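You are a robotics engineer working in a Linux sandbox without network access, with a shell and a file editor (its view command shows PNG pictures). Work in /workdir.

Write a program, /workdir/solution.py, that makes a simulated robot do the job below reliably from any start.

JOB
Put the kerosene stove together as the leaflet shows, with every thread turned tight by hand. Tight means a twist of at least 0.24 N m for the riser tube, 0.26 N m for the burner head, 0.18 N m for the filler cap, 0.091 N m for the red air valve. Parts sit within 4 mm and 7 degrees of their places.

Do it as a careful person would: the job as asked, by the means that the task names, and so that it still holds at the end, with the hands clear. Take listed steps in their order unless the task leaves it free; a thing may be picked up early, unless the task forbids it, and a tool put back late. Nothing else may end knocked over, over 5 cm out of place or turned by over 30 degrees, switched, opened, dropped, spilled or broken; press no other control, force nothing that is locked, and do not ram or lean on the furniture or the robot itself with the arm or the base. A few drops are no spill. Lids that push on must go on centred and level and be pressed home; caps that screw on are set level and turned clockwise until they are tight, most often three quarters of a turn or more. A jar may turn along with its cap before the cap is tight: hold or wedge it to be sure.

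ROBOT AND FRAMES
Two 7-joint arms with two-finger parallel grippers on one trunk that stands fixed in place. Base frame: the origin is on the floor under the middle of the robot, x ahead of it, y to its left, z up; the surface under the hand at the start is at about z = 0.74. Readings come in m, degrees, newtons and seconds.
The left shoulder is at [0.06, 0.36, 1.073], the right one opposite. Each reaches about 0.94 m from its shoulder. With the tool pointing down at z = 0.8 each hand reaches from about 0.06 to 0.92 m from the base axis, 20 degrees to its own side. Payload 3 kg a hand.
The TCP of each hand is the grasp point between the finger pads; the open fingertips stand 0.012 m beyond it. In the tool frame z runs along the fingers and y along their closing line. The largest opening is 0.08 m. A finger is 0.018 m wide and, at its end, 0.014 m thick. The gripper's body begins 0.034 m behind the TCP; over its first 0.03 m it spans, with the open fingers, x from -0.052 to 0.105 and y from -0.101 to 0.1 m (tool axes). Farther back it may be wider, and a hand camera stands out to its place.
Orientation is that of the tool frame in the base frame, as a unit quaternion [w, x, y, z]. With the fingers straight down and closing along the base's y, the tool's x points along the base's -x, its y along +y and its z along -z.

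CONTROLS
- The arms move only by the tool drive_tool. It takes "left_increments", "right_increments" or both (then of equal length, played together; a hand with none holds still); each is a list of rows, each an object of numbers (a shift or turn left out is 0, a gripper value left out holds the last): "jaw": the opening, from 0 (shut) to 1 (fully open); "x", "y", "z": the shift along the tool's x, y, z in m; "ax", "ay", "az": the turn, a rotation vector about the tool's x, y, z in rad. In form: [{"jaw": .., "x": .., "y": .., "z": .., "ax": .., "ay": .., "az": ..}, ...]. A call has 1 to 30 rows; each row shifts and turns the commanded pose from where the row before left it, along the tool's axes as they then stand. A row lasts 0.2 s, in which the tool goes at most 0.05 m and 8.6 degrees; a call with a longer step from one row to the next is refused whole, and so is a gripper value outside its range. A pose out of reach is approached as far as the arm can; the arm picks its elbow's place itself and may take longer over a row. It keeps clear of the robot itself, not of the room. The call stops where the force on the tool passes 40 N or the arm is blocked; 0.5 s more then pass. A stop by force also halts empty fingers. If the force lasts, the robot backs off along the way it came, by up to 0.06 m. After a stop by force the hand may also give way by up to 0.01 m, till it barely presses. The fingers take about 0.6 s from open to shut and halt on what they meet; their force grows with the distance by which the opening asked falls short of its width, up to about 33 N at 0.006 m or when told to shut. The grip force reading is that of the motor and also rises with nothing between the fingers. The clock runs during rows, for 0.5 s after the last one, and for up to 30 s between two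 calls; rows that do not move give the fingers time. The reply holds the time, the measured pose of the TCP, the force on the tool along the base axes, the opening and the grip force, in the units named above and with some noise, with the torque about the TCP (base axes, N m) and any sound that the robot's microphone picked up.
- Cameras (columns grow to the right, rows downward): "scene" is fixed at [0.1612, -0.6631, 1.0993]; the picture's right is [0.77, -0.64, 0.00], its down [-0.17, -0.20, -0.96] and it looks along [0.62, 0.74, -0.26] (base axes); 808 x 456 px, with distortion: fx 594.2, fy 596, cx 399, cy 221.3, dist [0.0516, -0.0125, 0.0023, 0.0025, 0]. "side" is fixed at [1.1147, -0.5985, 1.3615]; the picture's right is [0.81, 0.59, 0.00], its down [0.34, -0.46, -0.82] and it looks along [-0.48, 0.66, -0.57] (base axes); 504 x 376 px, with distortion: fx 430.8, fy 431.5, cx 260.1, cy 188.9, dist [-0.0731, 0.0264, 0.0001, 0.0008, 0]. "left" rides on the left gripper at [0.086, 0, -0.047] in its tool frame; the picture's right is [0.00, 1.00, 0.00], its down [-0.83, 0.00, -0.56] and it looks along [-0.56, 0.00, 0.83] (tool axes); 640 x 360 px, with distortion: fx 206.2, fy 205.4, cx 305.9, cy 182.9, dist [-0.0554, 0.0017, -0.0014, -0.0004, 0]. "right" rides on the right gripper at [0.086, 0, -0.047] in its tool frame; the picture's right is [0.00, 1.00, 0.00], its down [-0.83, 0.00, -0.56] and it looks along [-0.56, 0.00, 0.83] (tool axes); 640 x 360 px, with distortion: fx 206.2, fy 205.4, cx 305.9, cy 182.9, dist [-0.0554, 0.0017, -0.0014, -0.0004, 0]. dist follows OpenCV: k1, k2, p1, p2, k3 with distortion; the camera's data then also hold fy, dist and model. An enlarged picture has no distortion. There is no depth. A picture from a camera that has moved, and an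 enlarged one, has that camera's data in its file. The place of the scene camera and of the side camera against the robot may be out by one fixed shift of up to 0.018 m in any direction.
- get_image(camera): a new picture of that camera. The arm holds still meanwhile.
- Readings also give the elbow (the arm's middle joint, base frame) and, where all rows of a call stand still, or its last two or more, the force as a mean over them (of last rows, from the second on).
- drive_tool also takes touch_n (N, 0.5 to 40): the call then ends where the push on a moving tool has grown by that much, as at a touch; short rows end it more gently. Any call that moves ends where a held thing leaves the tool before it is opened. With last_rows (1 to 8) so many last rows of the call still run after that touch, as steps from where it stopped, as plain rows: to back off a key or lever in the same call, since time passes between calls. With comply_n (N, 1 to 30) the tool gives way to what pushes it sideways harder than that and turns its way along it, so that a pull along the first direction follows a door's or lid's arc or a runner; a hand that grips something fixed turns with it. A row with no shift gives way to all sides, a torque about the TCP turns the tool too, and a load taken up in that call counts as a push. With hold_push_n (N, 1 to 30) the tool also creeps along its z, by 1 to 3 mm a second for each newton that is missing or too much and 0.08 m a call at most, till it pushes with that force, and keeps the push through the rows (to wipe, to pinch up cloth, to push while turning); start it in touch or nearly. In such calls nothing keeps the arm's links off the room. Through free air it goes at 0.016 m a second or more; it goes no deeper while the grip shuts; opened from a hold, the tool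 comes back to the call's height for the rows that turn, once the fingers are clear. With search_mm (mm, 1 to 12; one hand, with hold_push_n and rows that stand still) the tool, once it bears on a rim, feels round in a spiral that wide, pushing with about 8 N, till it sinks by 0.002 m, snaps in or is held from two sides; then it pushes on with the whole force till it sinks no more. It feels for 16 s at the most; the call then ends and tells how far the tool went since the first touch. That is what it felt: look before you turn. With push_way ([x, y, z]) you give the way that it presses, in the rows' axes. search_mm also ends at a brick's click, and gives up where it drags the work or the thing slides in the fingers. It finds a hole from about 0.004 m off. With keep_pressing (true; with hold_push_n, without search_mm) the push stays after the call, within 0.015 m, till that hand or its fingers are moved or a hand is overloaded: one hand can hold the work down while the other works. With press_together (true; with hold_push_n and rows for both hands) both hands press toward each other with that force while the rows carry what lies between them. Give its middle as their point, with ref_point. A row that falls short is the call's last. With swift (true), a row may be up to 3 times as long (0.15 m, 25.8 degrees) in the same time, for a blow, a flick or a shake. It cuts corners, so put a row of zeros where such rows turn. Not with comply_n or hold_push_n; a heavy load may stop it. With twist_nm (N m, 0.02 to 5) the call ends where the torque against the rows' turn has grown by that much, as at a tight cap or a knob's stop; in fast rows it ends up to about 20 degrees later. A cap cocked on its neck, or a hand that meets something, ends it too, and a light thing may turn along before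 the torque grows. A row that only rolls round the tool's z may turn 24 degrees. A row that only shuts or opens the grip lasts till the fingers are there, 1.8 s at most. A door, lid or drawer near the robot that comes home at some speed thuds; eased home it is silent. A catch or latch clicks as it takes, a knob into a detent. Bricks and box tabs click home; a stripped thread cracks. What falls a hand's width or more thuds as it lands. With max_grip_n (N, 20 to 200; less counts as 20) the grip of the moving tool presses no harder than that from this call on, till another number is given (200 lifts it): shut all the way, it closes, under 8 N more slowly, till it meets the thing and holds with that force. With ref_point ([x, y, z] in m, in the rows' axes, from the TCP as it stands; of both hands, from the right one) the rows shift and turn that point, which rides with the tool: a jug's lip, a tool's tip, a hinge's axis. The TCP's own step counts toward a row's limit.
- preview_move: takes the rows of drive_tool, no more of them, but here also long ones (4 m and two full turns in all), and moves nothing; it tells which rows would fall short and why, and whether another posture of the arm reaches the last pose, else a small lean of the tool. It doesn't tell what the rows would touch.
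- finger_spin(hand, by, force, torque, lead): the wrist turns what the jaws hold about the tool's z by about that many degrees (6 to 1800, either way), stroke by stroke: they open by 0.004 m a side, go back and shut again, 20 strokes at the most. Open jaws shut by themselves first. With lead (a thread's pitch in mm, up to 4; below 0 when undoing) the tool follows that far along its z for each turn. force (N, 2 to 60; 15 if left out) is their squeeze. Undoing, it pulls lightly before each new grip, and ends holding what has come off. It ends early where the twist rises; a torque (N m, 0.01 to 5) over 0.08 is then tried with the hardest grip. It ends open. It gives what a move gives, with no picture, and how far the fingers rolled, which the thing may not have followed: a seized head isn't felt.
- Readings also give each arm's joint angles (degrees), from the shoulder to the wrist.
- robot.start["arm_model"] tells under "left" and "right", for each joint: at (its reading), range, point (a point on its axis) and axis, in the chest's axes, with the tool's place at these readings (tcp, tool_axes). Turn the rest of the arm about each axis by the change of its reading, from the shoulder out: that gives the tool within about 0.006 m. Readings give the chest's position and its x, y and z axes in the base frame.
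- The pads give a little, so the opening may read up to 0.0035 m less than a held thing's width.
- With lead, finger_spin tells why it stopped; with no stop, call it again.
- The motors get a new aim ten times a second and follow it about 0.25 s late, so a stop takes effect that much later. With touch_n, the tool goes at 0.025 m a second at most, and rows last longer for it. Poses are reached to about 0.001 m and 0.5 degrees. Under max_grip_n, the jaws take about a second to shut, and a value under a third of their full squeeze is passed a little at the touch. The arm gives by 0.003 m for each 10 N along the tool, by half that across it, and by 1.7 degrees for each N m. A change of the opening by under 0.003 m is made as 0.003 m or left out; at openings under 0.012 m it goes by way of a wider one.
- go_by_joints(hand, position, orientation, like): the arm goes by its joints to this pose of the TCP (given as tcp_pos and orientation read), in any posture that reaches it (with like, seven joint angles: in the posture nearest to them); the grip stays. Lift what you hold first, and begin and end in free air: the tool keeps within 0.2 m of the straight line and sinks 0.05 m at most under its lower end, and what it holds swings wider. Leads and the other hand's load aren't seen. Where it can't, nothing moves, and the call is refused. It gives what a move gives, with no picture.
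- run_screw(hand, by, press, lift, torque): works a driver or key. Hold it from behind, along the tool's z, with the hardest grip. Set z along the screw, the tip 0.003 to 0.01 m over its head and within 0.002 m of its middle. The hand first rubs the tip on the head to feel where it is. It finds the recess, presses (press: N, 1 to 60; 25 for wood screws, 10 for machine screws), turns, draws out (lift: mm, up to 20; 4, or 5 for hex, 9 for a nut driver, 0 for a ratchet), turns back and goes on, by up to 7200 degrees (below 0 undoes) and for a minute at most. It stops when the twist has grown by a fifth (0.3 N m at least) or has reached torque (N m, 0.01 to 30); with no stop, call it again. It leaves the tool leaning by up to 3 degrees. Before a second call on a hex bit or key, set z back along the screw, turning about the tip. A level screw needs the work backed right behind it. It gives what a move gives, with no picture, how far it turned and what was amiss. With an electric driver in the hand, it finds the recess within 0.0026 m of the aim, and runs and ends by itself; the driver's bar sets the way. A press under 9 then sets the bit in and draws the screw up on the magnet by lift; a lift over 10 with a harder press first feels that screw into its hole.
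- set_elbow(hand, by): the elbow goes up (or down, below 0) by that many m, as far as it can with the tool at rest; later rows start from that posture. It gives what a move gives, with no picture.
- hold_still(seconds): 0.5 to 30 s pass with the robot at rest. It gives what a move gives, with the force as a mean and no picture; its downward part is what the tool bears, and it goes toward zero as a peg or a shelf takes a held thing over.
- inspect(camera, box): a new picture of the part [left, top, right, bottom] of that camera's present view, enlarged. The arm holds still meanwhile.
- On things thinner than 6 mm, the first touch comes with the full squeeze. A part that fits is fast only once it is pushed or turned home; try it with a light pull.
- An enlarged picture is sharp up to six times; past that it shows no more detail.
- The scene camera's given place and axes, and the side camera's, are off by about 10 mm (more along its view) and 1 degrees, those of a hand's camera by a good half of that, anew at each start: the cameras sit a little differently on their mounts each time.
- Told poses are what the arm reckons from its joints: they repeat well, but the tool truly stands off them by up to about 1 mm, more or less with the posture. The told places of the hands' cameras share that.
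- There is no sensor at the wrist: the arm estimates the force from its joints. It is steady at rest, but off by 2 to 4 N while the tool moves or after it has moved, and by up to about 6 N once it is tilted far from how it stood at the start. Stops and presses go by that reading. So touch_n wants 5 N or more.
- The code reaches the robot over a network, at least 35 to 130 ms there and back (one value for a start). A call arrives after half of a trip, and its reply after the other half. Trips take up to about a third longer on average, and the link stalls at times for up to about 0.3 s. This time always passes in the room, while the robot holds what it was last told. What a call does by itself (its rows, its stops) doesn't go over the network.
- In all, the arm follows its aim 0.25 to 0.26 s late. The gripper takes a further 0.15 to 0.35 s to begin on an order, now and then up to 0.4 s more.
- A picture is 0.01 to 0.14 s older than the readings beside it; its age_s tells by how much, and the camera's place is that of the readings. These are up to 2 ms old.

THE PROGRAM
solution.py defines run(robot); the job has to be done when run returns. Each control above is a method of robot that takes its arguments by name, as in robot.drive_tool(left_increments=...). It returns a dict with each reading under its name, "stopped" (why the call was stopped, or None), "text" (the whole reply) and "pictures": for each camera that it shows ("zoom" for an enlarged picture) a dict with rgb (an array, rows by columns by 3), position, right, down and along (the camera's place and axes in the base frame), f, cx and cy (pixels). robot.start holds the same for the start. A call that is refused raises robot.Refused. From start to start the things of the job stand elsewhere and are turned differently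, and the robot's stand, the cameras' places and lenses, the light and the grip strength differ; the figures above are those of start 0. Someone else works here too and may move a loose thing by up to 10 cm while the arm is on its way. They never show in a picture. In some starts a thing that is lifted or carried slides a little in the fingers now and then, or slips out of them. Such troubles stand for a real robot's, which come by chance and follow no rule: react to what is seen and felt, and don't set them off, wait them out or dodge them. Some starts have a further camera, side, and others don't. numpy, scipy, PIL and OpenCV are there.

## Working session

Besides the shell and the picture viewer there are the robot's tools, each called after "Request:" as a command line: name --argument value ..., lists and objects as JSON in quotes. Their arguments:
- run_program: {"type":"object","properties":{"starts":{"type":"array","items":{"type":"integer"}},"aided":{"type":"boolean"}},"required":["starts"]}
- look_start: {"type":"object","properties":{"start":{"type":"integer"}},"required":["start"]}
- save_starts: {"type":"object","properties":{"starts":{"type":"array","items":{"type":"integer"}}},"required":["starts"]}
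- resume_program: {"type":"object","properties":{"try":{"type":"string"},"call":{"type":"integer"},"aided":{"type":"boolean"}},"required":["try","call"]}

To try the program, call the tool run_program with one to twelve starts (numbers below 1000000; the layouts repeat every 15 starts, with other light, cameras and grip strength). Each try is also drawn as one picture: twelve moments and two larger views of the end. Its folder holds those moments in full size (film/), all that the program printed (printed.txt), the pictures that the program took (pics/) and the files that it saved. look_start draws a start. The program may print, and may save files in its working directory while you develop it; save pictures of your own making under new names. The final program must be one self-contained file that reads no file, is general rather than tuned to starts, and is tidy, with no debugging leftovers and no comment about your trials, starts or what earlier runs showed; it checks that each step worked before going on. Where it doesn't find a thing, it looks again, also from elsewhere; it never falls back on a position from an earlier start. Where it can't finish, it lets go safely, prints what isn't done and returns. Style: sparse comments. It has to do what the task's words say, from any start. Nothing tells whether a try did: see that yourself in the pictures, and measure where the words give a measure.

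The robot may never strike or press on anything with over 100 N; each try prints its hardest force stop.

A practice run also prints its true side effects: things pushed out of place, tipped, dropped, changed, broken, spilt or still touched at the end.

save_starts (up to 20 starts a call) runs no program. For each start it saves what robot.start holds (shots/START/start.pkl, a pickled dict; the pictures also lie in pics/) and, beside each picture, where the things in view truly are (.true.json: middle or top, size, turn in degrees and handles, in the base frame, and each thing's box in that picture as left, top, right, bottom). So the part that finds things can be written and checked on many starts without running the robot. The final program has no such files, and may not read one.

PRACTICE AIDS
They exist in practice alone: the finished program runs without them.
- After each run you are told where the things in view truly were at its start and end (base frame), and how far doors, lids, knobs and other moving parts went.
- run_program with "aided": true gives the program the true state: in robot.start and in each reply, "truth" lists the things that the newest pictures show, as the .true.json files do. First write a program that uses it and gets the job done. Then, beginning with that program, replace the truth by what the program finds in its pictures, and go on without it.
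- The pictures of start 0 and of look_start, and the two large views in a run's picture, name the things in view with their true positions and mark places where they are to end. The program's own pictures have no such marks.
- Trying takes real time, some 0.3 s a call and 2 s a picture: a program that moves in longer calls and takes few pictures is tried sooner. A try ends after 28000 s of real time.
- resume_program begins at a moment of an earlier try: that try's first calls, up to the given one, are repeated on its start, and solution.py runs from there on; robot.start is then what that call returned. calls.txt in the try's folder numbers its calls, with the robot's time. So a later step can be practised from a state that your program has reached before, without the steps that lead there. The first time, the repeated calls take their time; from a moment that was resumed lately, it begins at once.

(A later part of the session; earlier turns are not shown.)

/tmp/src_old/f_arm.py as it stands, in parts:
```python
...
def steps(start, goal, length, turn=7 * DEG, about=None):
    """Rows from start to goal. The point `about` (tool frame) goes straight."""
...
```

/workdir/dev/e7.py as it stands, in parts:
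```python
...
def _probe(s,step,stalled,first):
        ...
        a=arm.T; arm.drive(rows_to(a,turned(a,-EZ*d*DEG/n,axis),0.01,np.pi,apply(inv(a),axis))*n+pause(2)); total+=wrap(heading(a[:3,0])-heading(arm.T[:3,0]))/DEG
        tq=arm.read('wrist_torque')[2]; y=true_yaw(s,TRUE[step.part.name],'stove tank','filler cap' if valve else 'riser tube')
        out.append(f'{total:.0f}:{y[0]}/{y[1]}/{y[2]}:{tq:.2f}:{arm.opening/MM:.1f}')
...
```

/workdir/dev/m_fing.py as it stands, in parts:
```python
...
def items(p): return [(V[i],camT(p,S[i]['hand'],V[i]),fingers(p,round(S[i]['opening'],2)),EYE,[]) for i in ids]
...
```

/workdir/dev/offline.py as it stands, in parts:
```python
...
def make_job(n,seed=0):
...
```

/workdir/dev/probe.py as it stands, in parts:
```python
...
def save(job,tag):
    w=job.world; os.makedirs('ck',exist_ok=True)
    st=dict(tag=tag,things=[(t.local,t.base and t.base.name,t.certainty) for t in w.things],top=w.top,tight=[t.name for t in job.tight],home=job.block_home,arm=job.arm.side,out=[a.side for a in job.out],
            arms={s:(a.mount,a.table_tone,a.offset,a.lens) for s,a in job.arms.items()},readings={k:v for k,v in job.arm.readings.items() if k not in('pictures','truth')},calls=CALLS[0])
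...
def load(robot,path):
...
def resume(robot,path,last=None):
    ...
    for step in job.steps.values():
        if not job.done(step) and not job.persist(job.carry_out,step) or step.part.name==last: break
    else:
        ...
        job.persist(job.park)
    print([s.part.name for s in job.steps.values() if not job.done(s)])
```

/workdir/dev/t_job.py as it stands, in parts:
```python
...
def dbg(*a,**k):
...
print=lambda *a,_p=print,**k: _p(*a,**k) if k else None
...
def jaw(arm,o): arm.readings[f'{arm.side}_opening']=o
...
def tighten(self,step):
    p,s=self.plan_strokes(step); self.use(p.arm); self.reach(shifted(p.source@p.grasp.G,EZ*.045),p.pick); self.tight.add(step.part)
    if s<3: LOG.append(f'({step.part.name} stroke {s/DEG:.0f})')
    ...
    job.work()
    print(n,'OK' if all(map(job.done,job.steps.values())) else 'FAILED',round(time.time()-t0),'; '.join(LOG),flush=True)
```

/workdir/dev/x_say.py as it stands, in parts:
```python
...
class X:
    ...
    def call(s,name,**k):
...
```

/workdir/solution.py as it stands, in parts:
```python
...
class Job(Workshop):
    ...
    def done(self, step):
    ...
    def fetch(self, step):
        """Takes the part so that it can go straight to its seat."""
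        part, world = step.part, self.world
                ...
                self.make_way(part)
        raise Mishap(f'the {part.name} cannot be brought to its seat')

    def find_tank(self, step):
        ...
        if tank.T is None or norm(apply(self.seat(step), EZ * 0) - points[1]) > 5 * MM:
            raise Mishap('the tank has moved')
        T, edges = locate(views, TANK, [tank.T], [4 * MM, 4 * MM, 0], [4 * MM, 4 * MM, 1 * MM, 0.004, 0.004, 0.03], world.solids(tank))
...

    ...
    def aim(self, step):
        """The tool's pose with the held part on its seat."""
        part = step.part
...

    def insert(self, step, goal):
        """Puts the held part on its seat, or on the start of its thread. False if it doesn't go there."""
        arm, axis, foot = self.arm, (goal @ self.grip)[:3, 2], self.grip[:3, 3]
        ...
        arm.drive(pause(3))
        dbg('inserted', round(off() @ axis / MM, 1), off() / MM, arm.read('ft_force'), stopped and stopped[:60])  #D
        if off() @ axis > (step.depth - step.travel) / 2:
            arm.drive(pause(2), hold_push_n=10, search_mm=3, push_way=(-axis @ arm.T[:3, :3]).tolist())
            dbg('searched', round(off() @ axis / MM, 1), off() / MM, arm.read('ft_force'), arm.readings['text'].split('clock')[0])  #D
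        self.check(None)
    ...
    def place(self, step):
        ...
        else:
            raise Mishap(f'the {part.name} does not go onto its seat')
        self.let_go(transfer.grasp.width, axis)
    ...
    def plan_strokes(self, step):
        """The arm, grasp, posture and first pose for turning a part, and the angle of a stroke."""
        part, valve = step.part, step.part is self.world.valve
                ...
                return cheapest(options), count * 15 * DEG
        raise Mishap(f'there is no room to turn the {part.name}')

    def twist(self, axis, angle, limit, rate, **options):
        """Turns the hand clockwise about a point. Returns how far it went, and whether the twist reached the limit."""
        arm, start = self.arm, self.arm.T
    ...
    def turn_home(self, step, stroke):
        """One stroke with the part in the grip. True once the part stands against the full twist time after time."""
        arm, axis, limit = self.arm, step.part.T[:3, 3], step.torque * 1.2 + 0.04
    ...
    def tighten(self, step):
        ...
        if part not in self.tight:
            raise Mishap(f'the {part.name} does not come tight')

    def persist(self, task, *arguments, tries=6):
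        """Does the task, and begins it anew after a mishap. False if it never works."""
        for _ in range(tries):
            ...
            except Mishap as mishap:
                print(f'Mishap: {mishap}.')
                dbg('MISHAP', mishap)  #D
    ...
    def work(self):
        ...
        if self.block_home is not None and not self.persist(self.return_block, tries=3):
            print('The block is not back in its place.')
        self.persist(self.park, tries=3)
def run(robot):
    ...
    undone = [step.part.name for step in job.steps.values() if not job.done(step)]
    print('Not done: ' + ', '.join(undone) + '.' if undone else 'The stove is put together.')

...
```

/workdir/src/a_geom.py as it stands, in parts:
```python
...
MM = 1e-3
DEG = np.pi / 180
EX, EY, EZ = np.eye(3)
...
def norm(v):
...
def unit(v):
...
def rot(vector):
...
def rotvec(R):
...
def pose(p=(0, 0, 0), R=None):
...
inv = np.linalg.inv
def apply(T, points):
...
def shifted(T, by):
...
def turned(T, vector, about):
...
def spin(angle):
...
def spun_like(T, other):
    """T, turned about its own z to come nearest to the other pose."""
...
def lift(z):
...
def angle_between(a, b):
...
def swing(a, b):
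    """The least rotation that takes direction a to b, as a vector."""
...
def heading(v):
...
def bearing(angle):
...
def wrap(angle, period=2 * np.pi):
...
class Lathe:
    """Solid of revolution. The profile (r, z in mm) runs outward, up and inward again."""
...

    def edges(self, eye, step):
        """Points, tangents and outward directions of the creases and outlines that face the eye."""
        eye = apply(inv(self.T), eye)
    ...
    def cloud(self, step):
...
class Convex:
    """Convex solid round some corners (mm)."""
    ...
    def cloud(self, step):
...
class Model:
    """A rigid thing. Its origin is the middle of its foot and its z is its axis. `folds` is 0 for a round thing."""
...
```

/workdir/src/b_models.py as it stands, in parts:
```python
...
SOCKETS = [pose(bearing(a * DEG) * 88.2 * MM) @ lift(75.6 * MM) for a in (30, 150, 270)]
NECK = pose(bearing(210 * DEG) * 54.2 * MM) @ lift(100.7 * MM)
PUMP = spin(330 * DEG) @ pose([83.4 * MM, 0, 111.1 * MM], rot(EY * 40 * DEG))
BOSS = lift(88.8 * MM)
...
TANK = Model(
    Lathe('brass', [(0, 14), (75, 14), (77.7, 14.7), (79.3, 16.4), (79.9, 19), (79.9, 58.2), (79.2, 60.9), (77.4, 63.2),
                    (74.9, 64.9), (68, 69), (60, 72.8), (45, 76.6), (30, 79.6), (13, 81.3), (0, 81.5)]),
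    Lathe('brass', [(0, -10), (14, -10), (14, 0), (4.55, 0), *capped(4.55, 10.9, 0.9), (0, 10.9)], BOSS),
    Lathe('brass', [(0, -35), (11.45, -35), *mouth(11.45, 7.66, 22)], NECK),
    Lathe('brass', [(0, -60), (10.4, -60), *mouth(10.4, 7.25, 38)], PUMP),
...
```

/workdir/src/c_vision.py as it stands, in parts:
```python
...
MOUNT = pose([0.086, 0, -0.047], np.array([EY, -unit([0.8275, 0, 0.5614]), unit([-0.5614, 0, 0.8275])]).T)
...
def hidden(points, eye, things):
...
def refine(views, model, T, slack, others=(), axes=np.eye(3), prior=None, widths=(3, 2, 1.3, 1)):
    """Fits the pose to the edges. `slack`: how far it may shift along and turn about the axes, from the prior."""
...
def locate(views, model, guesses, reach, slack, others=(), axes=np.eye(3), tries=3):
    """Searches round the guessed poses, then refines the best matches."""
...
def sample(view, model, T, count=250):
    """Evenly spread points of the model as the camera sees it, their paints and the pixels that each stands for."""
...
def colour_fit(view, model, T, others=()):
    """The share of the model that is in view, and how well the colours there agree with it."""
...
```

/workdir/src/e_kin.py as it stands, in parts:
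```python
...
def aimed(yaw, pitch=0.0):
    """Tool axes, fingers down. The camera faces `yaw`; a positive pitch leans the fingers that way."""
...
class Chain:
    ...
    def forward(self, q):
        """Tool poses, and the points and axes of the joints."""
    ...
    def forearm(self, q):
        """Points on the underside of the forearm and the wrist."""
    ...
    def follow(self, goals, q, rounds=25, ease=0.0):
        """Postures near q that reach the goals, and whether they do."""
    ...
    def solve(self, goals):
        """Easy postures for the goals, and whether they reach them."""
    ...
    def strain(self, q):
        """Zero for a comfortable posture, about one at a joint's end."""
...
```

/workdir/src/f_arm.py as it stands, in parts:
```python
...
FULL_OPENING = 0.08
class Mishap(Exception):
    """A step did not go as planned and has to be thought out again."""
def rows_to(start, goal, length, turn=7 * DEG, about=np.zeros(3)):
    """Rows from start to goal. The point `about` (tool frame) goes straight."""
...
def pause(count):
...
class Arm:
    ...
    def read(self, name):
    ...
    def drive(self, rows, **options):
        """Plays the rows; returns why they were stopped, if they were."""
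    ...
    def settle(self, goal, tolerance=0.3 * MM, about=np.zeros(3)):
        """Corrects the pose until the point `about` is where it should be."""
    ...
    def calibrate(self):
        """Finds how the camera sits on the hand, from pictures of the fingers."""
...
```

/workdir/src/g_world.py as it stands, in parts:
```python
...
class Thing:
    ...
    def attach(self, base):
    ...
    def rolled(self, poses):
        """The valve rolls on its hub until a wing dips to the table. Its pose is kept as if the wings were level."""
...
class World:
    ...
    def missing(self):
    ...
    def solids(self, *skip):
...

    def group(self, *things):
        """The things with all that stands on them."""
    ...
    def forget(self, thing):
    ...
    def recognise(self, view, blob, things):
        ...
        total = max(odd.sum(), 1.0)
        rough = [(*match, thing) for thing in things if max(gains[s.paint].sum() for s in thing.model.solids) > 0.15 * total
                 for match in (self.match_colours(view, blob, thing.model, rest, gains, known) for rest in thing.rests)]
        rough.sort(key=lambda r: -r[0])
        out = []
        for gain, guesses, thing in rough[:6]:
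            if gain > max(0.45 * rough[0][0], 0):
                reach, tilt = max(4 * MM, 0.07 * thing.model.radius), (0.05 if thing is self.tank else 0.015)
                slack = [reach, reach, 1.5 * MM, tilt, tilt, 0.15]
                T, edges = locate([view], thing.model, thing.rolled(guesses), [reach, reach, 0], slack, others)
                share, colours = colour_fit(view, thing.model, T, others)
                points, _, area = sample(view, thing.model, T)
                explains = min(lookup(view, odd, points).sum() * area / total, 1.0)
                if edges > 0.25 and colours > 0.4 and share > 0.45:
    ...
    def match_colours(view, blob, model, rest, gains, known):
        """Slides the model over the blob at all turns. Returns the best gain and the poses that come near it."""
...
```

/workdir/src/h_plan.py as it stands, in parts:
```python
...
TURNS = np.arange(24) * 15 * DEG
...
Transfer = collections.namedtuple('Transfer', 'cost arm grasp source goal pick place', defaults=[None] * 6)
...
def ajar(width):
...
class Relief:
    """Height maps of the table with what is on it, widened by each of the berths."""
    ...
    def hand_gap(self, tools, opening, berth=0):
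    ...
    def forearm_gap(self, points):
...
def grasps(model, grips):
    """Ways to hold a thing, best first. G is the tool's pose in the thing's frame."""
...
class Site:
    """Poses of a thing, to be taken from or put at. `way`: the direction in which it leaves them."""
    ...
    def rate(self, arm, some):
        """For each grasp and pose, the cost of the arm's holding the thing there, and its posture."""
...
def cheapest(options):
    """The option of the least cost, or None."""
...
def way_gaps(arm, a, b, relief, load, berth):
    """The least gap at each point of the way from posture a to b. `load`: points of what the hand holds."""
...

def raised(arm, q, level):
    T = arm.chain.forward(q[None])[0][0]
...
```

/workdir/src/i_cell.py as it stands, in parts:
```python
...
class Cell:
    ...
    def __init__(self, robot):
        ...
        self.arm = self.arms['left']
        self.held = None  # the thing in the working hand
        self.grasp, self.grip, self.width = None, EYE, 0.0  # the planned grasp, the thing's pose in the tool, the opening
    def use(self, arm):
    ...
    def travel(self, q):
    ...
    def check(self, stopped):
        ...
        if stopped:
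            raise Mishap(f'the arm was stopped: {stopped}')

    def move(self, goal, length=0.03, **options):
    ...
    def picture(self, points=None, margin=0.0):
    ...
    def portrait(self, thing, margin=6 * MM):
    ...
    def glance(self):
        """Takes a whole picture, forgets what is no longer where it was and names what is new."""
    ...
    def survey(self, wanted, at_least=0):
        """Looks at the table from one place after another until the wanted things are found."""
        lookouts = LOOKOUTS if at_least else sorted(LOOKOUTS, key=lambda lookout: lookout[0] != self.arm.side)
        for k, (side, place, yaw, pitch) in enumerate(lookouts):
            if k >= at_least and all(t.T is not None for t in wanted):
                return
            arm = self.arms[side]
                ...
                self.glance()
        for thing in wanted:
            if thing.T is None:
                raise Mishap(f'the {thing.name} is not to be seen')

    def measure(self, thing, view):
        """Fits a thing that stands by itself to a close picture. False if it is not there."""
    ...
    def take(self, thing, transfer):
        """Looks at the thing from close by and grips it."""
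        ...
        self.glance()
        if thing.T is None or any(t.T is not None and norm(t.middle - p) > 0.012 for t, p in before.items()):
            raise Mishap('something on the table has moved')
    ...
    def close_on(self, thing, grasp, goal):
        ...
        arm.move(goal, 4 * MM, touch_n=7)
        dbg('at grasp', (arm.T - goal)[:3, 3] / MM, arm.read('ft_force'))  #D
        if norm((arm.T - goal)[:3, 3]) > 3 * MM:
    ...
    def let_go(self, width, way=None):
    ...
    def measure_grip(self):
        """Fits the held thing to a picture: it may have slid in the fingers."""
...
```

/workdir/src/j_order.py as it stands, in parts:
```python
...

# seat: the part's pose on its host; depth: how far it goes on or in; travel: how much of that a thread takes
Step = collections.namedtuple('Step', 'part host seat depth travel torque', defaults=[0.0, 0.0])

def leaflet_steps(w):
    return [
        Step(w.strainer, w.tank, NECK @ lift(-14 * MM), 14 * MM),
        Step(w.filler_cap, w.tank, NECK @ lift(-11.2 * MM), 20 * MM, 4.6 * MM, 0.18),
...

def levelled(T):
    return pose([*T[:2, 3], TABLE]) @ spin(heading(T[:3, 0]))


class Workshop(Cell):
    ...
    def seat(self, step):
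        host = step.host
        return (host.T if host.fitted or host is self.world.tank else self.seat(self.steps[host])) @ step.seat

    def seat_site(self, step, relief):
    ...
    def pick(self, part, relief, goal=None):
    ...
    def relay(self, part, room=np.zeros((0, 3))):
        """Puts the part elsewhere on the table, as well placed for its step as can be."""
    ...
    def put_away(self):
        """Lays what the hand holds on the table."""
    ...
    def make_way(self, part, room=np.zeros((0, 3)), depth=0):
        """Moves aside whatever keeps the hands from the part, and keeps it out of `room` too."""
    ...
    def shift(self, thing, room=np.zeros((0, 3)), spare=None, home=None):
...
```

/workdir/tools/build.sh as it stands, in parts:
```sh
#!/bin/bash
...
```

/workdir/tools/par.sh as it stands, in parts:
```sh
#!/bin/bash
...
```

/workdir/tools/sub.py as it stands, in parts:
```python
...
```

```bash
cd /workdir && cp -r src bak/src_019 && python3 - <<'EOF'
exec(open('tools/sub.py').read())
sub('a_geom.py','''    def edges(self, eye, step):
        """Points, tangents and outward''','''    def moved(self, T):
        return Lathe(self.paint, self.a / MM, T @ self.T)

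    def edges(self, eye, step):
        """Points, tangents and outward''')
sub('a_geom.py','''    def edges(self, eye, step):
        p, q, i, j = np''','''    def moved(self, T):
        return Convex(self.paint, self.corners / MM, T)

    def edges(self, eye, step):
        p, q, i, j = np''')
sub('g_world.py','''    def group(self, *things):''','''    def stove(self, *skip):
        """The tank and the parts on it as one model."""
        parts = [t for t in self.things if t.fitted and t not in skip]
        return Model(*TANK.solids, *(s.moved(t.local) for t in parts for s in t.model.solids), folds=1) if parts else TANK

    def group(self, *things):''')
sub('g_world.py','''        rough = [(*match, thing) for thing in things if max(gains[s.paint].sum() for s in thing.model.solids) > 0.15 * total
                 for match in (self.match_colours(view, blob, thing.model, rest, gains, known) for rest in thing.rests)]
        rough.sort(key=lambda r: -r[0])
        out = []
        for gain, guesses, thing in rough[:6]:
            if gain > max(0.45 * rough[0][0], 0):
                reach, tilt = max(4 * MM, 0.07 * thing.model.radius), (0.05 if thing is self.tank else 0.015)
                slack = [reach, reach, 1.5 * MM, tilt, tilt, 0.15]
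                T, edges = locate([view], thing.model, thing.rolled(guesses), [reach, reach, 0], slack, others)
                share, colours = colour_fit(view, thing.model, T, others)
                points, _, area = sample(view, thing.model, T)
''','''        models = {thing: self.stove() if thing is self.tank else thing.model for thing in things}
        rough = [(*self.match_colours(view, blob, model, rest, gains, known), thing, model) for thing, model in models.items()
                 if max(gains[s.paint].sum() for s in model.solids) > 0.15 * total for rest in thing.rests]
        rough.sort(key=lambda r: -r[0])
        out = []
        for gain, guesses, thing, model in rough[:6]:
            if gain > max(0.45 * rough[0][0], 0):
                reach, tilt = max(4 * MM, 0.07 * model.radius), (0.05 if thing is self.tank else 0.015)
                slack = [reach, reach, 1.5 * MM, tilt, tilt, 0.15]
                T, edges = locate([view], model, thing.rolled(guesses), [reach, reach, 0], slack, others)
                share, colours = colour_fit(view, model, T, others)
                points, _, area = sample(view, model, T)
''')
sub('i_cell.py','''        self.held = None  # the thing''','''        self.unseen = set()  # things that were looked for from everywhere in vain
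        self.held = None  # the thing''')
sub('i_cell.py','''        """Looks at the table from one place after another until the wanted things are found."""''','''        """Looks at the table from one place after another until all is found. Only the wanted things have to be."""''')
sub('i_cell.py','''            if k >= at_least and all(t.T is not None for t in wanted):
                return''','''            if k >= at_least and all(t.T is not None for t in wanted) and self.unseen.issuperset(self.world.missing()):
                return''')
sub('i_cell.py','''        for thing in wanted:
            if thing.T is None:''','''        self.unseen = set(self.world.missing())
        for thing in wanted:
            if thing.T is None:''')
sub('i_cell.py','''    def measure(self, thing, view):''','''    def look_at(self, points, *skip):
        """Takes an empty hand to where its camera has a clear view of the points."""
        relief, others = Relief(self.world.cloud()), self.world.solids(*skip)
        tools = np.array([pose(points.mean(0) + EZ * height, aimed(a)) for height in (0.09, 0.14, 0.21) for a in TURNS])
        costs = [3 * hidden(points, apply(T, MOUNT[:3, 3]), others).mean() + 5 * T[2, 3] for T in tools]
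        costs += np.where(relief.hand_gap(tools, FULL_OPENING, 3) > 0, 0, np.inf) + 0.5 * (tools[:, :3, 0] @ self.arm.T[:3, 0] > 0.7)
        options = []
        for arm in self.arms.values():
            q, ok = arm.chain.solve(tools)
            total = np.where(ok & (relief.forearm_gap(arm.chain.forearm(q)) > 0), costs + arm.chain.strain(q), np.inf)
            options.append(Transfer(total.min() + 0.3 * (arm is not self.arm), arm, pick=q[total.argmin()]))
        best = cheapest(options)
        if not best:
            raise Mishap('there is no place to look from')
        self.use(best.arm)
        self.travel(best.pick)
        self.arm.jaw(FULL_OPENING)

    def measure(self, thing, view):''')
sub('i_cell.py','''        if thing.T is None or any(t.T is not None and norm(t.middle - p) > 0.012 for t, p in before.items()):''','''        if any(t.T is None or norm(t.middle - p) > 0.012 for t, p in before.items()):''')
sub('j_order.py','''# seat: the part's pose on its host; depth: how far it goes on or in; travel: how much of that a thread takes
Step = collections.namedtuple('Step', 'part host seat depth travel torque', defaults=[0.0, 0.0])''','''# seat: the part's pose on the tank; depth: how far it goes on or in; travel: how much of that a thread takes;
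# twist: the torque at which the hand stops turning it, which is well over what counts as tight
Step = collections.namedtuple('Step', 'part seat depth travel twist', defaults=[0.0, 0.0])''')
s=open('src/j_order.py').read()
a=s.index("        Step(w.strainer"); b=s.index("    ]\n\n\ndef levelled")
s=s[:a]+'''        Step(w.strainer, NECK @ lift(-14 * MM), 14 * MM),
        Step(w.filler_cap, NECK @ lift(-11.2 * MM), 20 * MM, 4.6 * MM, 0.28),
        Step(w.valve, NECK @ lift(12.8 * MM), 8 * MM, 2.8 * MM, 0.15),
        Step(w.plunger, PUMP @ lift(-32 * MM), 32 * MM),
        Step(w.riser, BOSS, 11 * MM, 4.9 * MM, 0.33),
        Step(w.cup, BOSS @ lift(26.2 * MM), 15 * MM),
        Step(w.burner, BOSS @ lift(29.1 * MM), 12 * MM, 3.8 * MM, 0.4),
        Step(w.inner_cap, BOSS @ lift(79.1 * MM), 10 * MM),
        Step(w.outer_cap, BOSS @ lift(73.1 * MM), 21 * MM),
        Step(w.guard, BOSS @ lift(62.1 * MM), 38 * MM),
        *(Step(leg, socket @ lift(-28 * MM), 28 * MM) for leg, socket in zip(w.legs, SOCKETS)),
        Step(w.ring, lift(201.5 * MM), 9 * MM),
'''+s[b:]
open('src/j_order.py','w').write(s)
sub('j_order.py','''        host = step.host
        return (host.T if host.fitted or host is self.world.tank else self.seat(self.steps[host])) @ step.seat
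''','''        if self.world.tank.T is None:
            raise Mishap('the tank has moved')
        return self.world.tank.T @ step.seat
''')
EOF
cat > src/k_job.py <<'EOF'


# ---------------------------------------------------------------- the job

class Job(Workshop):
    def __init__(self, robot):
        super().__init__(robot)
        self.finished = set()

    def fetch(self, step):
        """Takes the part so that it can go straight to its seat."""
        part, world = step.part, self.world
        for _ in range(6):
            self.survey([part, world.tank])
            relief, seat = Relief(world.cloud(part)), self.seat(step)
            transfer = self.pick(part, relief, self.seat_site(step, relief))
            if transfer:
                self.take(part, transfer)
                on_seat = norm(part.T[:3, 3] - seat[:3, 3]) < step.depth + 5 * MM
                self.move(shifted(self.arm.T, (seat[:3, 2] if on_seat else EZ) * 0.04), 0.01)
                return transfer
            if self.pick(part, relief):
                self.relay(part)
            else:
                self.make_way(part)
        raise Mishap(f'the {part.name} cannot be brought to its seat')

    def find_tank(self, step, dragged=False):
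        """Measures the tank from close by. `dragged`: it may have turned along with the step's part."""
        world, part, tank = self.world, step.part, self.world.tank
        points = apply(self.seat(step), [EZ * step.depth, EZ * 0])
        views = [self.picture(points, max(norm(part.model.corners[:, :2]).max(), 0.016) + 4 * MM), self.glance()]
        if norm(self.seat(step)[:3, 3] - points[1]) > 5 * MM:
            raise Mishap('the tank has moved')
        stove, others = world.stove(part), world.solids(*set(world.group(tank)) - {part})
        reach, slack = [4 * MM, 4 * MM, 0], [4 * MM, 4 * MM, 1 * MM, 0.004, 0.004, 0.05]
        T, edges = locate(views, stove, [tank.T], reach, slack, others)
        if dragged:
            swung = [turned(T, -EZ * a, points[1]) for a in np.arange(3, 46, 3) * DEG]
            other, other_edges = locate(views[1:], stove, swung, reach, slack, others)
            dbg('dragged?', round(other_edges, 2), round(refine(views[1:], stove, T, slack, others)[1], 2), rotvec(other[:3, :3] @ T[:3, :3].T)[2] / DEG)  #D
            if other_edges > refine(views[1:], stove, T, slack, others)[1] + 0.02:
                T, edges = refine(views, stove, other, slack, others)
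        dbg('tank', round(edges, 2), (T - tank.T)[:3, 3] / MM, rotvec(T[:3, :3] @ tank.T[:3, :3].T) / DEG, T[:3, 3] / MM, view=(views[0], [(stove, T)], others))  #D
        if edges < 0.22:
            world.forget(tank)
            raise Mishap('the tank has moved')
        tank.T = T

    def aim(self, step):
        """The tool's pose with the held part on its seat."""
        part = step.part
        self.measure_grip()
        self.find_tank(step)
        seat = self.seat(step) @ lift(step.travel)
        R = rot(swing(part.T[:3, 2], seat[:3, 2])) @ part.T[:3, :3]
        if part is self.world.ring:
            R = R @ rot(EZ * wrap(heading(R.T @ seat[:3, 0]), 2 * np.pi / 3))
        return pose(seat[:3, 3], R) @ inv(self.grip)

    def insert(self, step, goal):
        """Puts the held part on its seat, or on the start of its thread. False if it doesn't go there."""
        arm, axis, foot = self.arm, (goal @ self.grip)[:3, 2], self.grip[:3, 3]
        way, half = (-axis @ goal[:3, :3]).tolist(), (step.depth - step.travel) / 2
        short = lambda: apply(arm.T - goal, foot) @ axis
        above = shifted(goal, axis * (2 * half + 3 * MM))
        self.move(above, 0.01, about=foot)
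        arm.settle(above, 0.25 * MM, foot)
        dbg('above', apply(arm.T - above, foot) / MM, arm.read('ft_force'))  #D
        arm.move(shifted(goal, -axis * 6 * MM), 2 * MM, touch_n=7)
        arm.drive(pause(3))
        dbg('inserted', round(short() / MM, 1), apply(arm.T - goal, foot) / MM, arm.read('ft_force'))  #D
        if short() > half:
            arm.drive(pause(2), hold_push_n=10, search_mm=3, push_way=way)
            dbg('searched', round(short() / MM, 1), apply(arm.T - goal, foot) / MM, arm.read('ft_force'), arm.readings['text'].split('clock')[0])  #D
        if 2 * MM < short() < half and not step.travel and step.part is not self.world.strainer:
            arm.drive(pause(6), hold_push_n=20, push_way=way)
            arm.drive(pause(2), hold_push_n=3, push_way=way)
            dbg('pressed', round(short() / MM, 1), arm.read('ft_force'))  #D
        self.check(None)
        return short() < half

    def inspect_fit(self, step):
        """Measures the part on its seat. Returns its pose in the seat's frame, or None if it is not to be seen there."""
        part, seat = step.part, self.seat(step)
        part.base, part.local = self.world.tank, step.seat @ lift(step.travel / 2)
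        view, others = self.portrait(part, 8 * MM), self.world.solids(part)
        guesses = [part.T @ spin(a) for a in (TURNS[:12] if part is self.world.valve else [0])]
        fit = lambda aside: locate([view], part.model, guesses, [aside, aside, 9 * MM],
                                   [0.5 * MM, 0.5 * MM, 5 * MM, 0.02, 0.02, 0.1], others, seat[:3, :3])
        T, edges = fit(0)
        if edges < 0.33:
            T, edges = max((T, edges + 0.03), fit(3 * MM), key=lambda f: f[1])
        local = inv(seat) @ T
        dbg('fitted', part.name, round(edges, 2), round(colour_fit(view, part.model, T, others)[1], 2), local[:3, 3] / MM, round(angle_between(seat[:3, 2], T[:3, 2]) / DEG, 1), view=(view, [(part.model, T)], others))  #D
        part.local = step.seat @ lift(local[2, 3]) @ spin(heading(local[:3, 0]))
        return local if edges > 0.3 else None

    def review(self, step):
        """Looks from a fresh side whether the part is on its seat."""
        part, world = step.part, self.world
        self.survey([world.tank])
        self.look_at(apply(self.seat(step), part.model.corners), part)
        self.find_tank(step)
        if self.inspect_fit(step) is None:
            world.forget(part)

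    def place(self, step):
        part = step.part
        transfer = self.fetch(step)
        self.reach(transfer.goal @ lift(step.depth + 0.03) @ inv(self.grip), transfer.place)
        for _ in range(3):
            goal = self.aim(step)
            axis = (goal @ self.grip)[:3, 2]
            if self.insert(step, goal):
                break
            self.move(shifted(goal, axis * (step.depth + 0.03)), 0.01)
        else:
            raise Mishap(f'the {part.name} does not go onto its seat')
        self.let_go(transfer.grasp.width, axis)
        if self.inspect_fit(step) is None:
            raise Mishap(f'the {part.name} is not to be seen on its seat')

    def plan_strokes(self, step):
        """The arm, grasp, posture and first pose for turning a part, and the angle of a stroke."""
        part, valve = step.part, step.part is self.world.valve
        site = Site([part.T @ spin(a) for a in TURNS], Relief(self.world.cloud(part)))
        some = [g for g in grasps(part.model, part.grips) if g.kind == (0, 0, 0)][:10]
        for count in (12,) if valve else (12, 9, 6, 4, 2):
            options = []
            for arm in self.arms.values():
                for grasp, cost, q in zip(some, *site.rate(arm, some)):
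                    jumps = np.where(np.abs(q - np.roll(q, 1, 0)).max(1) > 40 * DEG, np.inf, 0)
                    worst = np.max([cost] + [np.roll(cost, k + 1) + np.roll(jumps, k) for k in range(count)], 0)
                    k = worst[::12].argmin() * 12 if valve else worst.argmin()
                    options.append(Transfer(worst[k] + grasp.cost + 0.3 * (arm is not self.arm), arm, grasp, site.poses[k], pick=q[k]))
            if cheapest(options):
                return cheapest(options), count * 15 * DEG
        raise Mishap(f'there is no room to turn the {part.name}')

    def twist(self, axis, angle, limit, rate, **options):
        """Turns the hand clockwise about a point. Returns how far it went, and whether the twist reached the limit."""
        arm, start = self.arm, self.arm.T
        about, count = apply(inv(start), axis), int(angle / rate) + 1
        step = turned(start, -EZ * angle / count, axis)
        stopped = arm.drive(rows_to(start, step, 0.01, np.pi, about) * count, twist_nm=limit, **options)
        went = wrap(heading(start[:3, 0]) - heading(arm.T[:3, 0]) - angle / 2) + angle / 2
        dbg('twist', round(went / DEG), round((arm.T - start)[2, 3] / MM, 1), arm.read('ft_force'), arm.read('wrist_torque')[2], round(arm.opening / MM, 1), stopped and stopped[:70])  #D
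        if stopped and 'torque' not in stopped:
            raise Mishap(f'the arm was stopped: {stopped}')
        return went, bool(stopped)

    def turn_home(self, step, axis, stroke):
        """One stroke with the part in the grip. True once the part stands against the full twist time after time."""
        arm = self.arm
        went, stopped = self.twist(axis, stroke, step.twist, 6 * DEG, hold_push_n=5)
        stalls = 0
        while stopped and stalls < 3 and stroke - went > 12 * DEG:
            arm.jaw(arm.opening + 4 * MM)
            arm.jaw(0)
            more, stopped = self.twist(axis, min(stroke - went, 30 * DEG), step.twist, 1.5 * DEG)
            went, stalls = went + more, (stalls + 1) * (stopped and more < 8 * DEG)
        return stalls == 3

    def tighten(self, step):
        part, valve = step.part, step.part is self.world.valve
        plan, stroke = self.plan_strokes(step)
        arm, grasp = plan.arm, plan.grasp
        dbg('tighten', part.name, arm.side, round(plan.cost, 2), round(stroke / DEG), grasp.G[:3, 3] / MM)  #D
        self.use(arm)
        self.reach(shifted(plan.source @ grasp.G, EZ * 0.045), plan.pick)
        wide, yaw, stalled = ajar(0.028 if valve else grasp.width), heading(plan.source[:3, 0]), False
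        arm.jaw(wide)
        try:
            for k in range(int(6 * 2 * np.pi / stroke)):
                self.find_tank(step, k and part.local[2, 3] < step.seat[2, 3] + 1.5 * MM)
                local = self.inspect_fit(step)
                if local is None:
                    raise Mishap(f'the {part.name} is not to be seen on its thread')
                if stalled and local[2, 3] < 1.5 * MM:
                    return
                T = self.seat(step) @ local
                start = pose(T[:3, 3]) @ spin(yaw + valve * wrap(heading(T[:3, 0]) - yaw, np.pi))
                if k:
                    arm.settle(start @ grasp.G, 0.5 * MM)
                    arm.jaw(0)
                else:
                    self.close_on(part, grasp, start @ grasp.G)
                stalled = self.turn_home(step, T[:3, 3], stroke)
                self.probe(step, stalled, start @ grasp.G)  #D
                arm.jaw(wide)
                back = (heading(start[:3, 0]) - heading((arm.T @ inv(grasp.G))[:3, 0]) + 0.2) % (2 * np.pi) - 0.2
                arm.move(turned(arm.T, EZ * back / 2, start[:3, 3]), turn=20 * DEG)
                arm.move(start @ grasp.G, turn=20 * DEG)
        finally:
            arm.jaw(wide)
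            arm.move(shifted(arm.T, EZ * 0.05), 0.015)
        raise Mishap(f'the {part.name} does not come tight')

    def persist(self, task, *arguments, tries=6):
        """Does the task, and begins it anew after a mishap. False if it never works."""
        for _ in range(tries):
            try:
                if self.held:
                    self.put_away()
                task(*arguments)
                return True
            except Mishap as mishap:
                print(f'Mishap: {mishap}.')
                dbg('MISHAP', mishap)  #D
        return False

    def carry_out(self, step):
        part = step.part
        if part.fitted:
            self.review(step)
        if not part.fitted:
            self.place(step)
        if (inv(step.seat) @ part.local)[2, 3] > step.travel + 2.8 * MM:
            part.attach(None)
            raise Mishap(f'the {part.name} stands proud of its seat')
        if step.twist:
            self.tighten(step)
        part.local = spun_like(step.seat, part.local)
        self.finished.add(part)

    def return_block(self):
        block = self.world.block
        self.survey([block])
        astray = inv(self.block_home) @ block.T
        if norm(astray[:2, 3]) > 0.03 or abs(heading(astray[:3, 0])) > 15 * DEG:
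            self.shift(block, home=self.block_home)

    def work(self):
        for arm in self.arms.values():
            arm.calibrate()
        self.persist(self.survey, self.world.things, 4, tries=2)
        self.persist(self.prepare)
        for step in self.steps.values():
            if not self.persist(self.carry_out, step):
                break
        if self.block_home is not None and not self.persist(self.return_block, tries=3):
            print('The block is not back in its place.')
        self.persist(self.park, tries=3)


def run(robot):
    job = Job(robot)
    job.work()
    undone = [part.name for part in job.steps if part not in job.finished]
    print('Not done: ' + ', '.join(undone) + '.' if undone else 'The stove is put together.')
EOF
python3 - <<'EOF'
import re
p='/workdir/dev/probe.py'; s=open(p).read()
s=s.replace("job.tight","job.finished").replace("not job.done(step)","step.part not in job.finished").replace("if not job.done(s)","if s.part not in job.finished")
open(p,'w').write(s)
p='/workdir/dev/t_job.py'; s=open(p).read()
s=s.replace("; self.tight.add(step.part)","").replace("all(map(job.done,job.steps.values()))","len(job.finished)==len(job.steps)")
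open(p,'w').write(s)
p='/workdir/dev/rec.py'; s=open(p).read()
open(p,'w').write(s)
EOF
timeout 300 python3 dev/t_job.py 7
```

```text
7 FAILED 26 make way riser tube [tank]; shift tank [750, 183] [780, 153] 35 []; (air valve 3.1/60); MISHAP there is no free way for the arm; MISHAP there is no free way for the arm; MISHAP there is no free way for the arm; MISHAP there is no free way for the arm
```

```bash
cd /workdir && cat > /tmp/d7.py <<'EOF'
import sys
sys.argv=['x']
__name__='x'
exec(open('/workdir/dev/t_job.py').read())
import builtins,traceback
P=builtins.print
_route=route
def route(arm,q,relief,load):
    try: return _route(arm,q,relief,load)
    except Mishap:
        P([f.name for f in traceback.extract_stack()][-6:])
        Ts=arm.chain.forward(np.array([arm.q,q]))[0]; P(arm.side,arm.q/DEG,q/DEG,Ts[:,:3,3],Ts[:,:3,2],arm.opening)
        level=Ts[:,2,3].max()
        for rise in (0,0.025,0.05,0.08,0.12,0.17,0.23,0.3):
            a,b=(raised(arm,end,level+rise) for end in (arm.q,q))
            gs=[way_gaps(arm,end,top,relief,load,0) for end,top in ((arm.q,a),(q,b))]
            P(rise,arm.chain.forward(np.array([a,b]))[0][:,2,3],[(round(g[0]*1e3),round(g.min()*1e3),g.argmin(),len(g)) for g in gs],round(way_gaps(arm,a,b,relief,load,4).min()*1e3))
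        raise SystemExit
job=make_job(7,0); job.work()
EOF
timeout 300 python3 /tmp/d7.py
```

```text
['persist', 'carry_out', 'place', 'reach', 'goto', 'route']
left [ 54.6   35.6  -32.76 125.89 -68.02  33.6  -37.14] [ 39.2   42.78 -21.83  89.96 -36.42  40.12  96.14] [[0.59 0.24 0.8 ]
 [0.78 0.15 0.91]] [[ 0.46  0.61 -0.64]
 [ 0.45  0.45 -0.77]] 0.0258
0 [0.91 0.91] [(39, -26, np.int64(4), 30), (35, 35, np.int64(0), 2)] -3
0.025 [0.93 0.93] [(39, -29, np.int64(3), 36), (35, 35, np.int64(0), 6)] 25
0.05 [0.96 0.96] [(39, -29, np.int64(3), 42), (35, 35, np.int64(0), 9)] 52
0.08 [0.99 0.99] [(39, -33, np.int64(2), 49), (35, 35, np.int64(0), 13)] 84
0.12 [1.03 1.03] [(39, -34, np.int64(3), 57), (35, 35, np.int64(0), 18)] 127
0.17 [1.08 1.08] [(39, -33, np.int64(3), 66), (35, 35, np.int64(0), 23)] 179
0.23 [1.14 1.14] [(39, -38, np.int64(2), 74), (35, 35, np.int64(0), 26)] 239
0.3 [1.21 1.21] [(39, -41, np.int64(2), 79), (35, 35, np.int64(0), 34)] 311
```

```bash
cd /workdir && python3 - <<'EOF'
exec(open('tools/sub.py').read())
s=open('src/h_plan.py').read()
a=s.index("def raised(")
s=s[:a]+'''def raised(arm, q, level, relief, load):
    """A posture about over q at that level, with a free way between them; q itself if there is none."""
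    T = arm.chain.forward(q[None])[0][0]
    inward = unit((arm.chain.shoulder - T[:3, 3]) * [1, 1, 0])
    asides = [inward * d for d in (0, 0.02, 0.05, 0.09)] + [bearing(a) * 0.04 for a in TURNS[::3]]
    goals = np.array([shifted(T, EZ * (level - T[2, 3]) + aside) for aside in asides])
    found, ok = arm.chain.follow(goals, np.tile(q, (len(goals), 1)))
    for top in found[ok]:
        gaps = way_gaps(arm, q, top, relief, load, 0)
        if gaps.min() > min(gaps[0] - 2 * MM, 0):
            return top
    return q


def route(arm, q, relief, load):
    """Postures that lead to q: up, across and down, no higher than need be."""
    level = arm.chain.forward(np.array([arm.q, q]))[0][:, 2, 3].max()
    for berth, rise in itertools.product((4, 2), (0, 0.025, 0.05, 0.08, 0.12, 0.17, 0.23, 0.3)):
        a, b = (raised(arm, end, level + rise, relief, load) for end in (arm.q, q))
        if way_gaps(arm, a, b, relief, load, berth).min() > 0:
            return [a, b, q]
    raise Mishap('there is no free way for the arm')
'''
open('src/h_plan.py','w').write(s)
EOF
TMO=560 tools/par.sh dev/t_job.py $(seq 0 14) | cut -c1-420
```

```text
0 OK 30 (air valve 3.1/60); make way plunger [block]; shift block [822, -273] [807, -378] 0 []; relay riser tube r5.6 to [ 0.67 -0.53] tilt 90; (riser tube 1.9/50); shift block [807, -378] [822, -273] 0 []
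2 OK 21 relay air valve l6.4 to [0.78 0.29] tilt 90; (air valve 2.9/60); relay riser tube l3.7 to [0.63 0.26] tilt 10
4 OK 24 relay air valve l6.1 to [0.69 0.34] tilt 90; (air valve 2.8/60); relay riser tube r3.3 to [ 0.69 -0.26] tilt 10; make way burner head [block]; shift block [827, -203] [827, -233] 0 []; (burner head 4.0/-50); shift block [827, -233] [827, -203] 0 []
6 OK 17 shift tank [617, 32] [662, 2] 0 []; (air valve 2.9/60); (riser tube 1.8/60)
8 OK 21 shift tank [800, 68] [710, 83] -35 []; relay inner flame cap l3.0 to [0.66 0.32] tilt 0; (air valve 3.0/60); relay riser tube l3.9 to [0.65 0.59] tilt 90; (riser tube stroke 135); (burner head 2.2/40)
10 OK 23 (air valve 3.3/60); relay plunger r1.5 to [ 0.64 -0.1 ] tilt 0; relay riser tube l3.8 to [ 0.65 -0.11] tilt 90; make way inner flame cap [block]; shift block [820, -195] [760, -300] 0 []; (inner flame cap 1.5/-30); shift block [760, -300] [820, -195] 0 []
12 OK 36 make way inner flame cap [plunger]; relay plunger r1.0 to [0.72 0.09] tilt 0; relay inner flame cap r2.6 to [ 0.62 -0.51] tilt 0; relay air valve l6.6 to [0.62 0.02] tilt 90; (air valve 3.0/60); (riser tube 1.9/-60); (riser tube stroke 135); make way burner head [block]; shift block [819, -393] [819, -288] 0 []; (burner head 2.3/-40); shift block [819, -288] [819, -393] 0 []
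14 OK 14 (air valve 3.1/60); relay riser tube r3.4 to [ 0.72 -0.35] tilt 90; (burner head 1.6/40)
1 OK 43 make way spirit cup [tank]; shift tank [674, -19] [659, 71] 0 [strainer]; relay strainer l1.2 to [0.63 0.21] tilt 0; make way air valve [tank]; shift tank [659, 71] [659, 26] 0 []; (air valve 3.0/60); (riser tube 2.0/50); make way spirit cup [block, burner head]; relay burner head r2.5 to [ 0.69 -0.44] tilt 0; shift block [810, -314] [840, -329] -35 []; (spirit cup 2.6/-50); shift block [840, -329] [810, -314
3 OK 30 shift tank [814, 177] [784, 177] -35 []; relay air valve r6.6 to [ 0.68 -0.15] tilt 90; (air valve 2.9/60); (plunger 2.1/-30); relay riser tube r3.2 to [ 0.62 -0.2 ] tilt 90; (riser tube 1.9/50); make way burner head [block]; shift block [820, -195] [700, -315] 15 []; (burner head 1.8/-40); (inner flame cap 1.8/-40); shift block [700, -315] [820, -195] -15 []
5 OK 17 relay outer flame cap r2.1 to [0.69 0.2 ] tilt 0; (filler cap 1.9/-30); (air valve 3.1/60); (riser tube 2.2/-60)
7 OK 18 make way riser tube [tank]; shift tank [750, 183] [780, 153] 35 []; (air valve 3.1/60); (riser tube 2.5/40); make way burner head [block]; shift block [820, -95] [820, -20] -35 []; (burner head 2.2/40); shift block [820, -20] [820, -95] 35 []
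9 OK 22 make way burner head [tank]; shift tank [657, 133] [657, 103] 0 []; relay burner head l3.1 to [ 0.64 -0.1 ] tilt 0; (air valve 3.3/60); (plunger 1.6/-50); relay riser tube l3.0 to [0.76 0.3 ] tilt 10
11 OK 14 (air valve 2.9/60); (riser tube 2.0/40); (riser tube stroke 135); make way inner flame cap [block]; shift block [830, -359] [800, -389] 35 []; make way outer flame cap [block]; shift block [800, -389] [770, -419] 15 []; shift block [770, -419] [830, -359] -50 []
13 OK 14 shift tank [729, 22] [729, 7] -15 []; (air valve 3.1/60); (plunger 1.6/30); (riser tube 2.0/-60); (inner flame cap 1.7/-30); make way outer flame cap [block]; shift block [820, -295] [790, -445] 0 []; shift block [790, -445] [820, -295] 0 []
```

```bash
cd /workdir && cat > dev/e8.py <<'EOF'

def true_yaw(job,*names):
    tr=job.arm.call('get_image',camera=job.arm.side)['truth']; tr=tr['things'] if isinstance(tr,dict) else tr
    return [next((round(t['yaw']) for t in tr if t['name']==n),None) for n in names]
NAMES=('red air valve','filler cap','stove tank')
def _probe(s,step,stalled,first):
    dbg('true',true_yaw(s,*NAMES))
    if not stalled: return
    arm=s.arm; axis=apply(first,EZ*0.01)
    def recentre():
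        went=(heading(first[:3,0])-heading(arm.T[:3,0])+0.4)%(2*np.pi)-0.4
        if went>125*DEG:
            arm.jaw(0.04)
            for _ in range(2): arm.move(turned(arm.T,EZ*np.pi/2,axis),turn=20*DEG)
            arm.jaw(0)
    arm.jaw(arm.opening+4*MM); arm.jaw(0)
    a=arm.T; arm.drive(rows_to(a,turned(a,EZ*5*DEG,axis),0.01,np.pi,apply(inv(a),axis))*10+pause(2))
    dbg('undone',true_yaw(s,*NAMES))
    for limit in (0.1,0.15,0.2,0.25,0.3,0.4,0.5,0.7):
        out=[]
        for k in range(5 if limit<0.2 else 3):
            recentre()
            arm.jaw(arm.opening+4*MM); arm.jaw(0); w=arm.opening
            went,stopped=s.twist(axis,30*DEG,limit,1.5*DEG); y=true_yaw(s,*NAMES)
            out.append(f'{went/DEG:.0f}{"!"*stopped}:{y[0]}/{y[1]}/{y[2]}:{w/MM:.1f}>{arm.opening/MM:.1f}')
        dbg('PROBE',limit,*out)
    raise StopIteration
Job.probe=_probe
def run(robot):
    n=int(os.environ.get('X',0))
    for path in ('/workdir/runs/019_start14/ck/359.pkl',):
        job=load(robot,path)
    w=job.world; job.arm.readings.update({k:v for k,v in robot.start.items() if k not in('pictures','truth')})
    w.filler_cap.local=job.steps[w.filler_cap].seat
    try: job.persist(job.carry_out,job.steps[w.valve])
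    except StopIteration: pass
EOF
tools/build.sh dev/rec.py dev/probe.py dev/e8.py; sed -n 358,361p runs/019_start14/calls.txt | cut -c1-150
```

```text
2160 solution.py
358 423.6 s drive_tool
359 423.7 s inspect
360 426.8 s go_by_joints
361 429.4 s go_by_joints
```

Request:
resume_program --try "019_start14" --call 359 --aided true

```text
start 14: the program ran to its end; ended at 1060 s after 441 calls; force stops 0; side effects: none; picture: runs/020_start14/film.png
truly, at the start (base frame, m): stove tank middle [0.745, 0.126, 0.798], turned 167.0 degrees; fuel strainer middle [0.568, 0.196, 0.751], turned 146.0 degrees; pump plunger middle [0.822, -0.014, 0.772], turned -56.0 degrees; copper spirit cup middle [0.76, -0.025, 0.746], turned 10.0 degrees; inner flame cap middle [0.638, -0.192, 0.747], turned -145.0 degrees; outer flame cap middle [0.609, -0.032, 0.753], turned 50.0 degrees; wind guard middle [0.664, -0.283, 0.757], turned -98.0 degrees; stove leg middle [0.82, -0.095, 0.828], turned -90.0 degrees; stove leg middle [0.82, -0.14, 0.828], turned -90.0 degrees; stove leg middle [0.82, -0.185, 0.828], turned -90.0 degrees; pan ring middle [0.799, 0.359, 0.747], turned -92.0 degrees; filler cap middle [0.728, 0.521, 0.756], turned -38.0 degrees; red air valve middle [0.622, 0.319, 0.746], turned -82.0 degrees; riser tube middle [0.716, -0.213, 0.753], turned -150.0 degrees; burner head middle [0.879, -0.329, 0.764], turned 123.0 degrees; parts block middle [0.82, -0.195, 0.753], turned -90.0 degrees
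truly, at the end (base frame, m): stove tank middle [0.745, 0.126, 0.798], turned 164.0 degrees; fuel strainer middle [0.568, 0.196, 0.751], turned 146.0 degrees; pump plunger middle [0.822, -0.014, 0.772], turned -56.0 degrees; copper spirit cup middle [0.76, -0.025, 0.746], turned 10.0 degrees; inner flame cap middle [0.638, -0.192, 0.747], turned -145.0 degrees; outer flame cap middle [0.609, -0.032, 0.753], turned 50.0 degrees; wind guard middle [0.664, -0.283, 0.757], turned -98.0 degrees; stove leg middle [0.82, -0.095, 0.828], turned -90.0 degrees; stove leg middle [0.82, -0.14, 0.828], turned -90.0 degrees; stove leg middle [0.82, -0.185, 0.828], turned -90.0 degrees; pan ring middle [0.799, 0.359, 0.747], turned -92.0 degrees; filler cap middle [0.795, 0.13, 0.845], turned 107.0 degrees; red air valve middle [0.795, 0.13, 0.861], turned 81.0 degrees; riser tube middle [0.716, -0.213, 0.753], turned -150.0 degrees; burner head middle [0.879, -0.329, 0.764], turned 123.0 degrees; kerosene stove leaflet middle [1.064, 0.069, 0.873], turned -81.0 degrees
```

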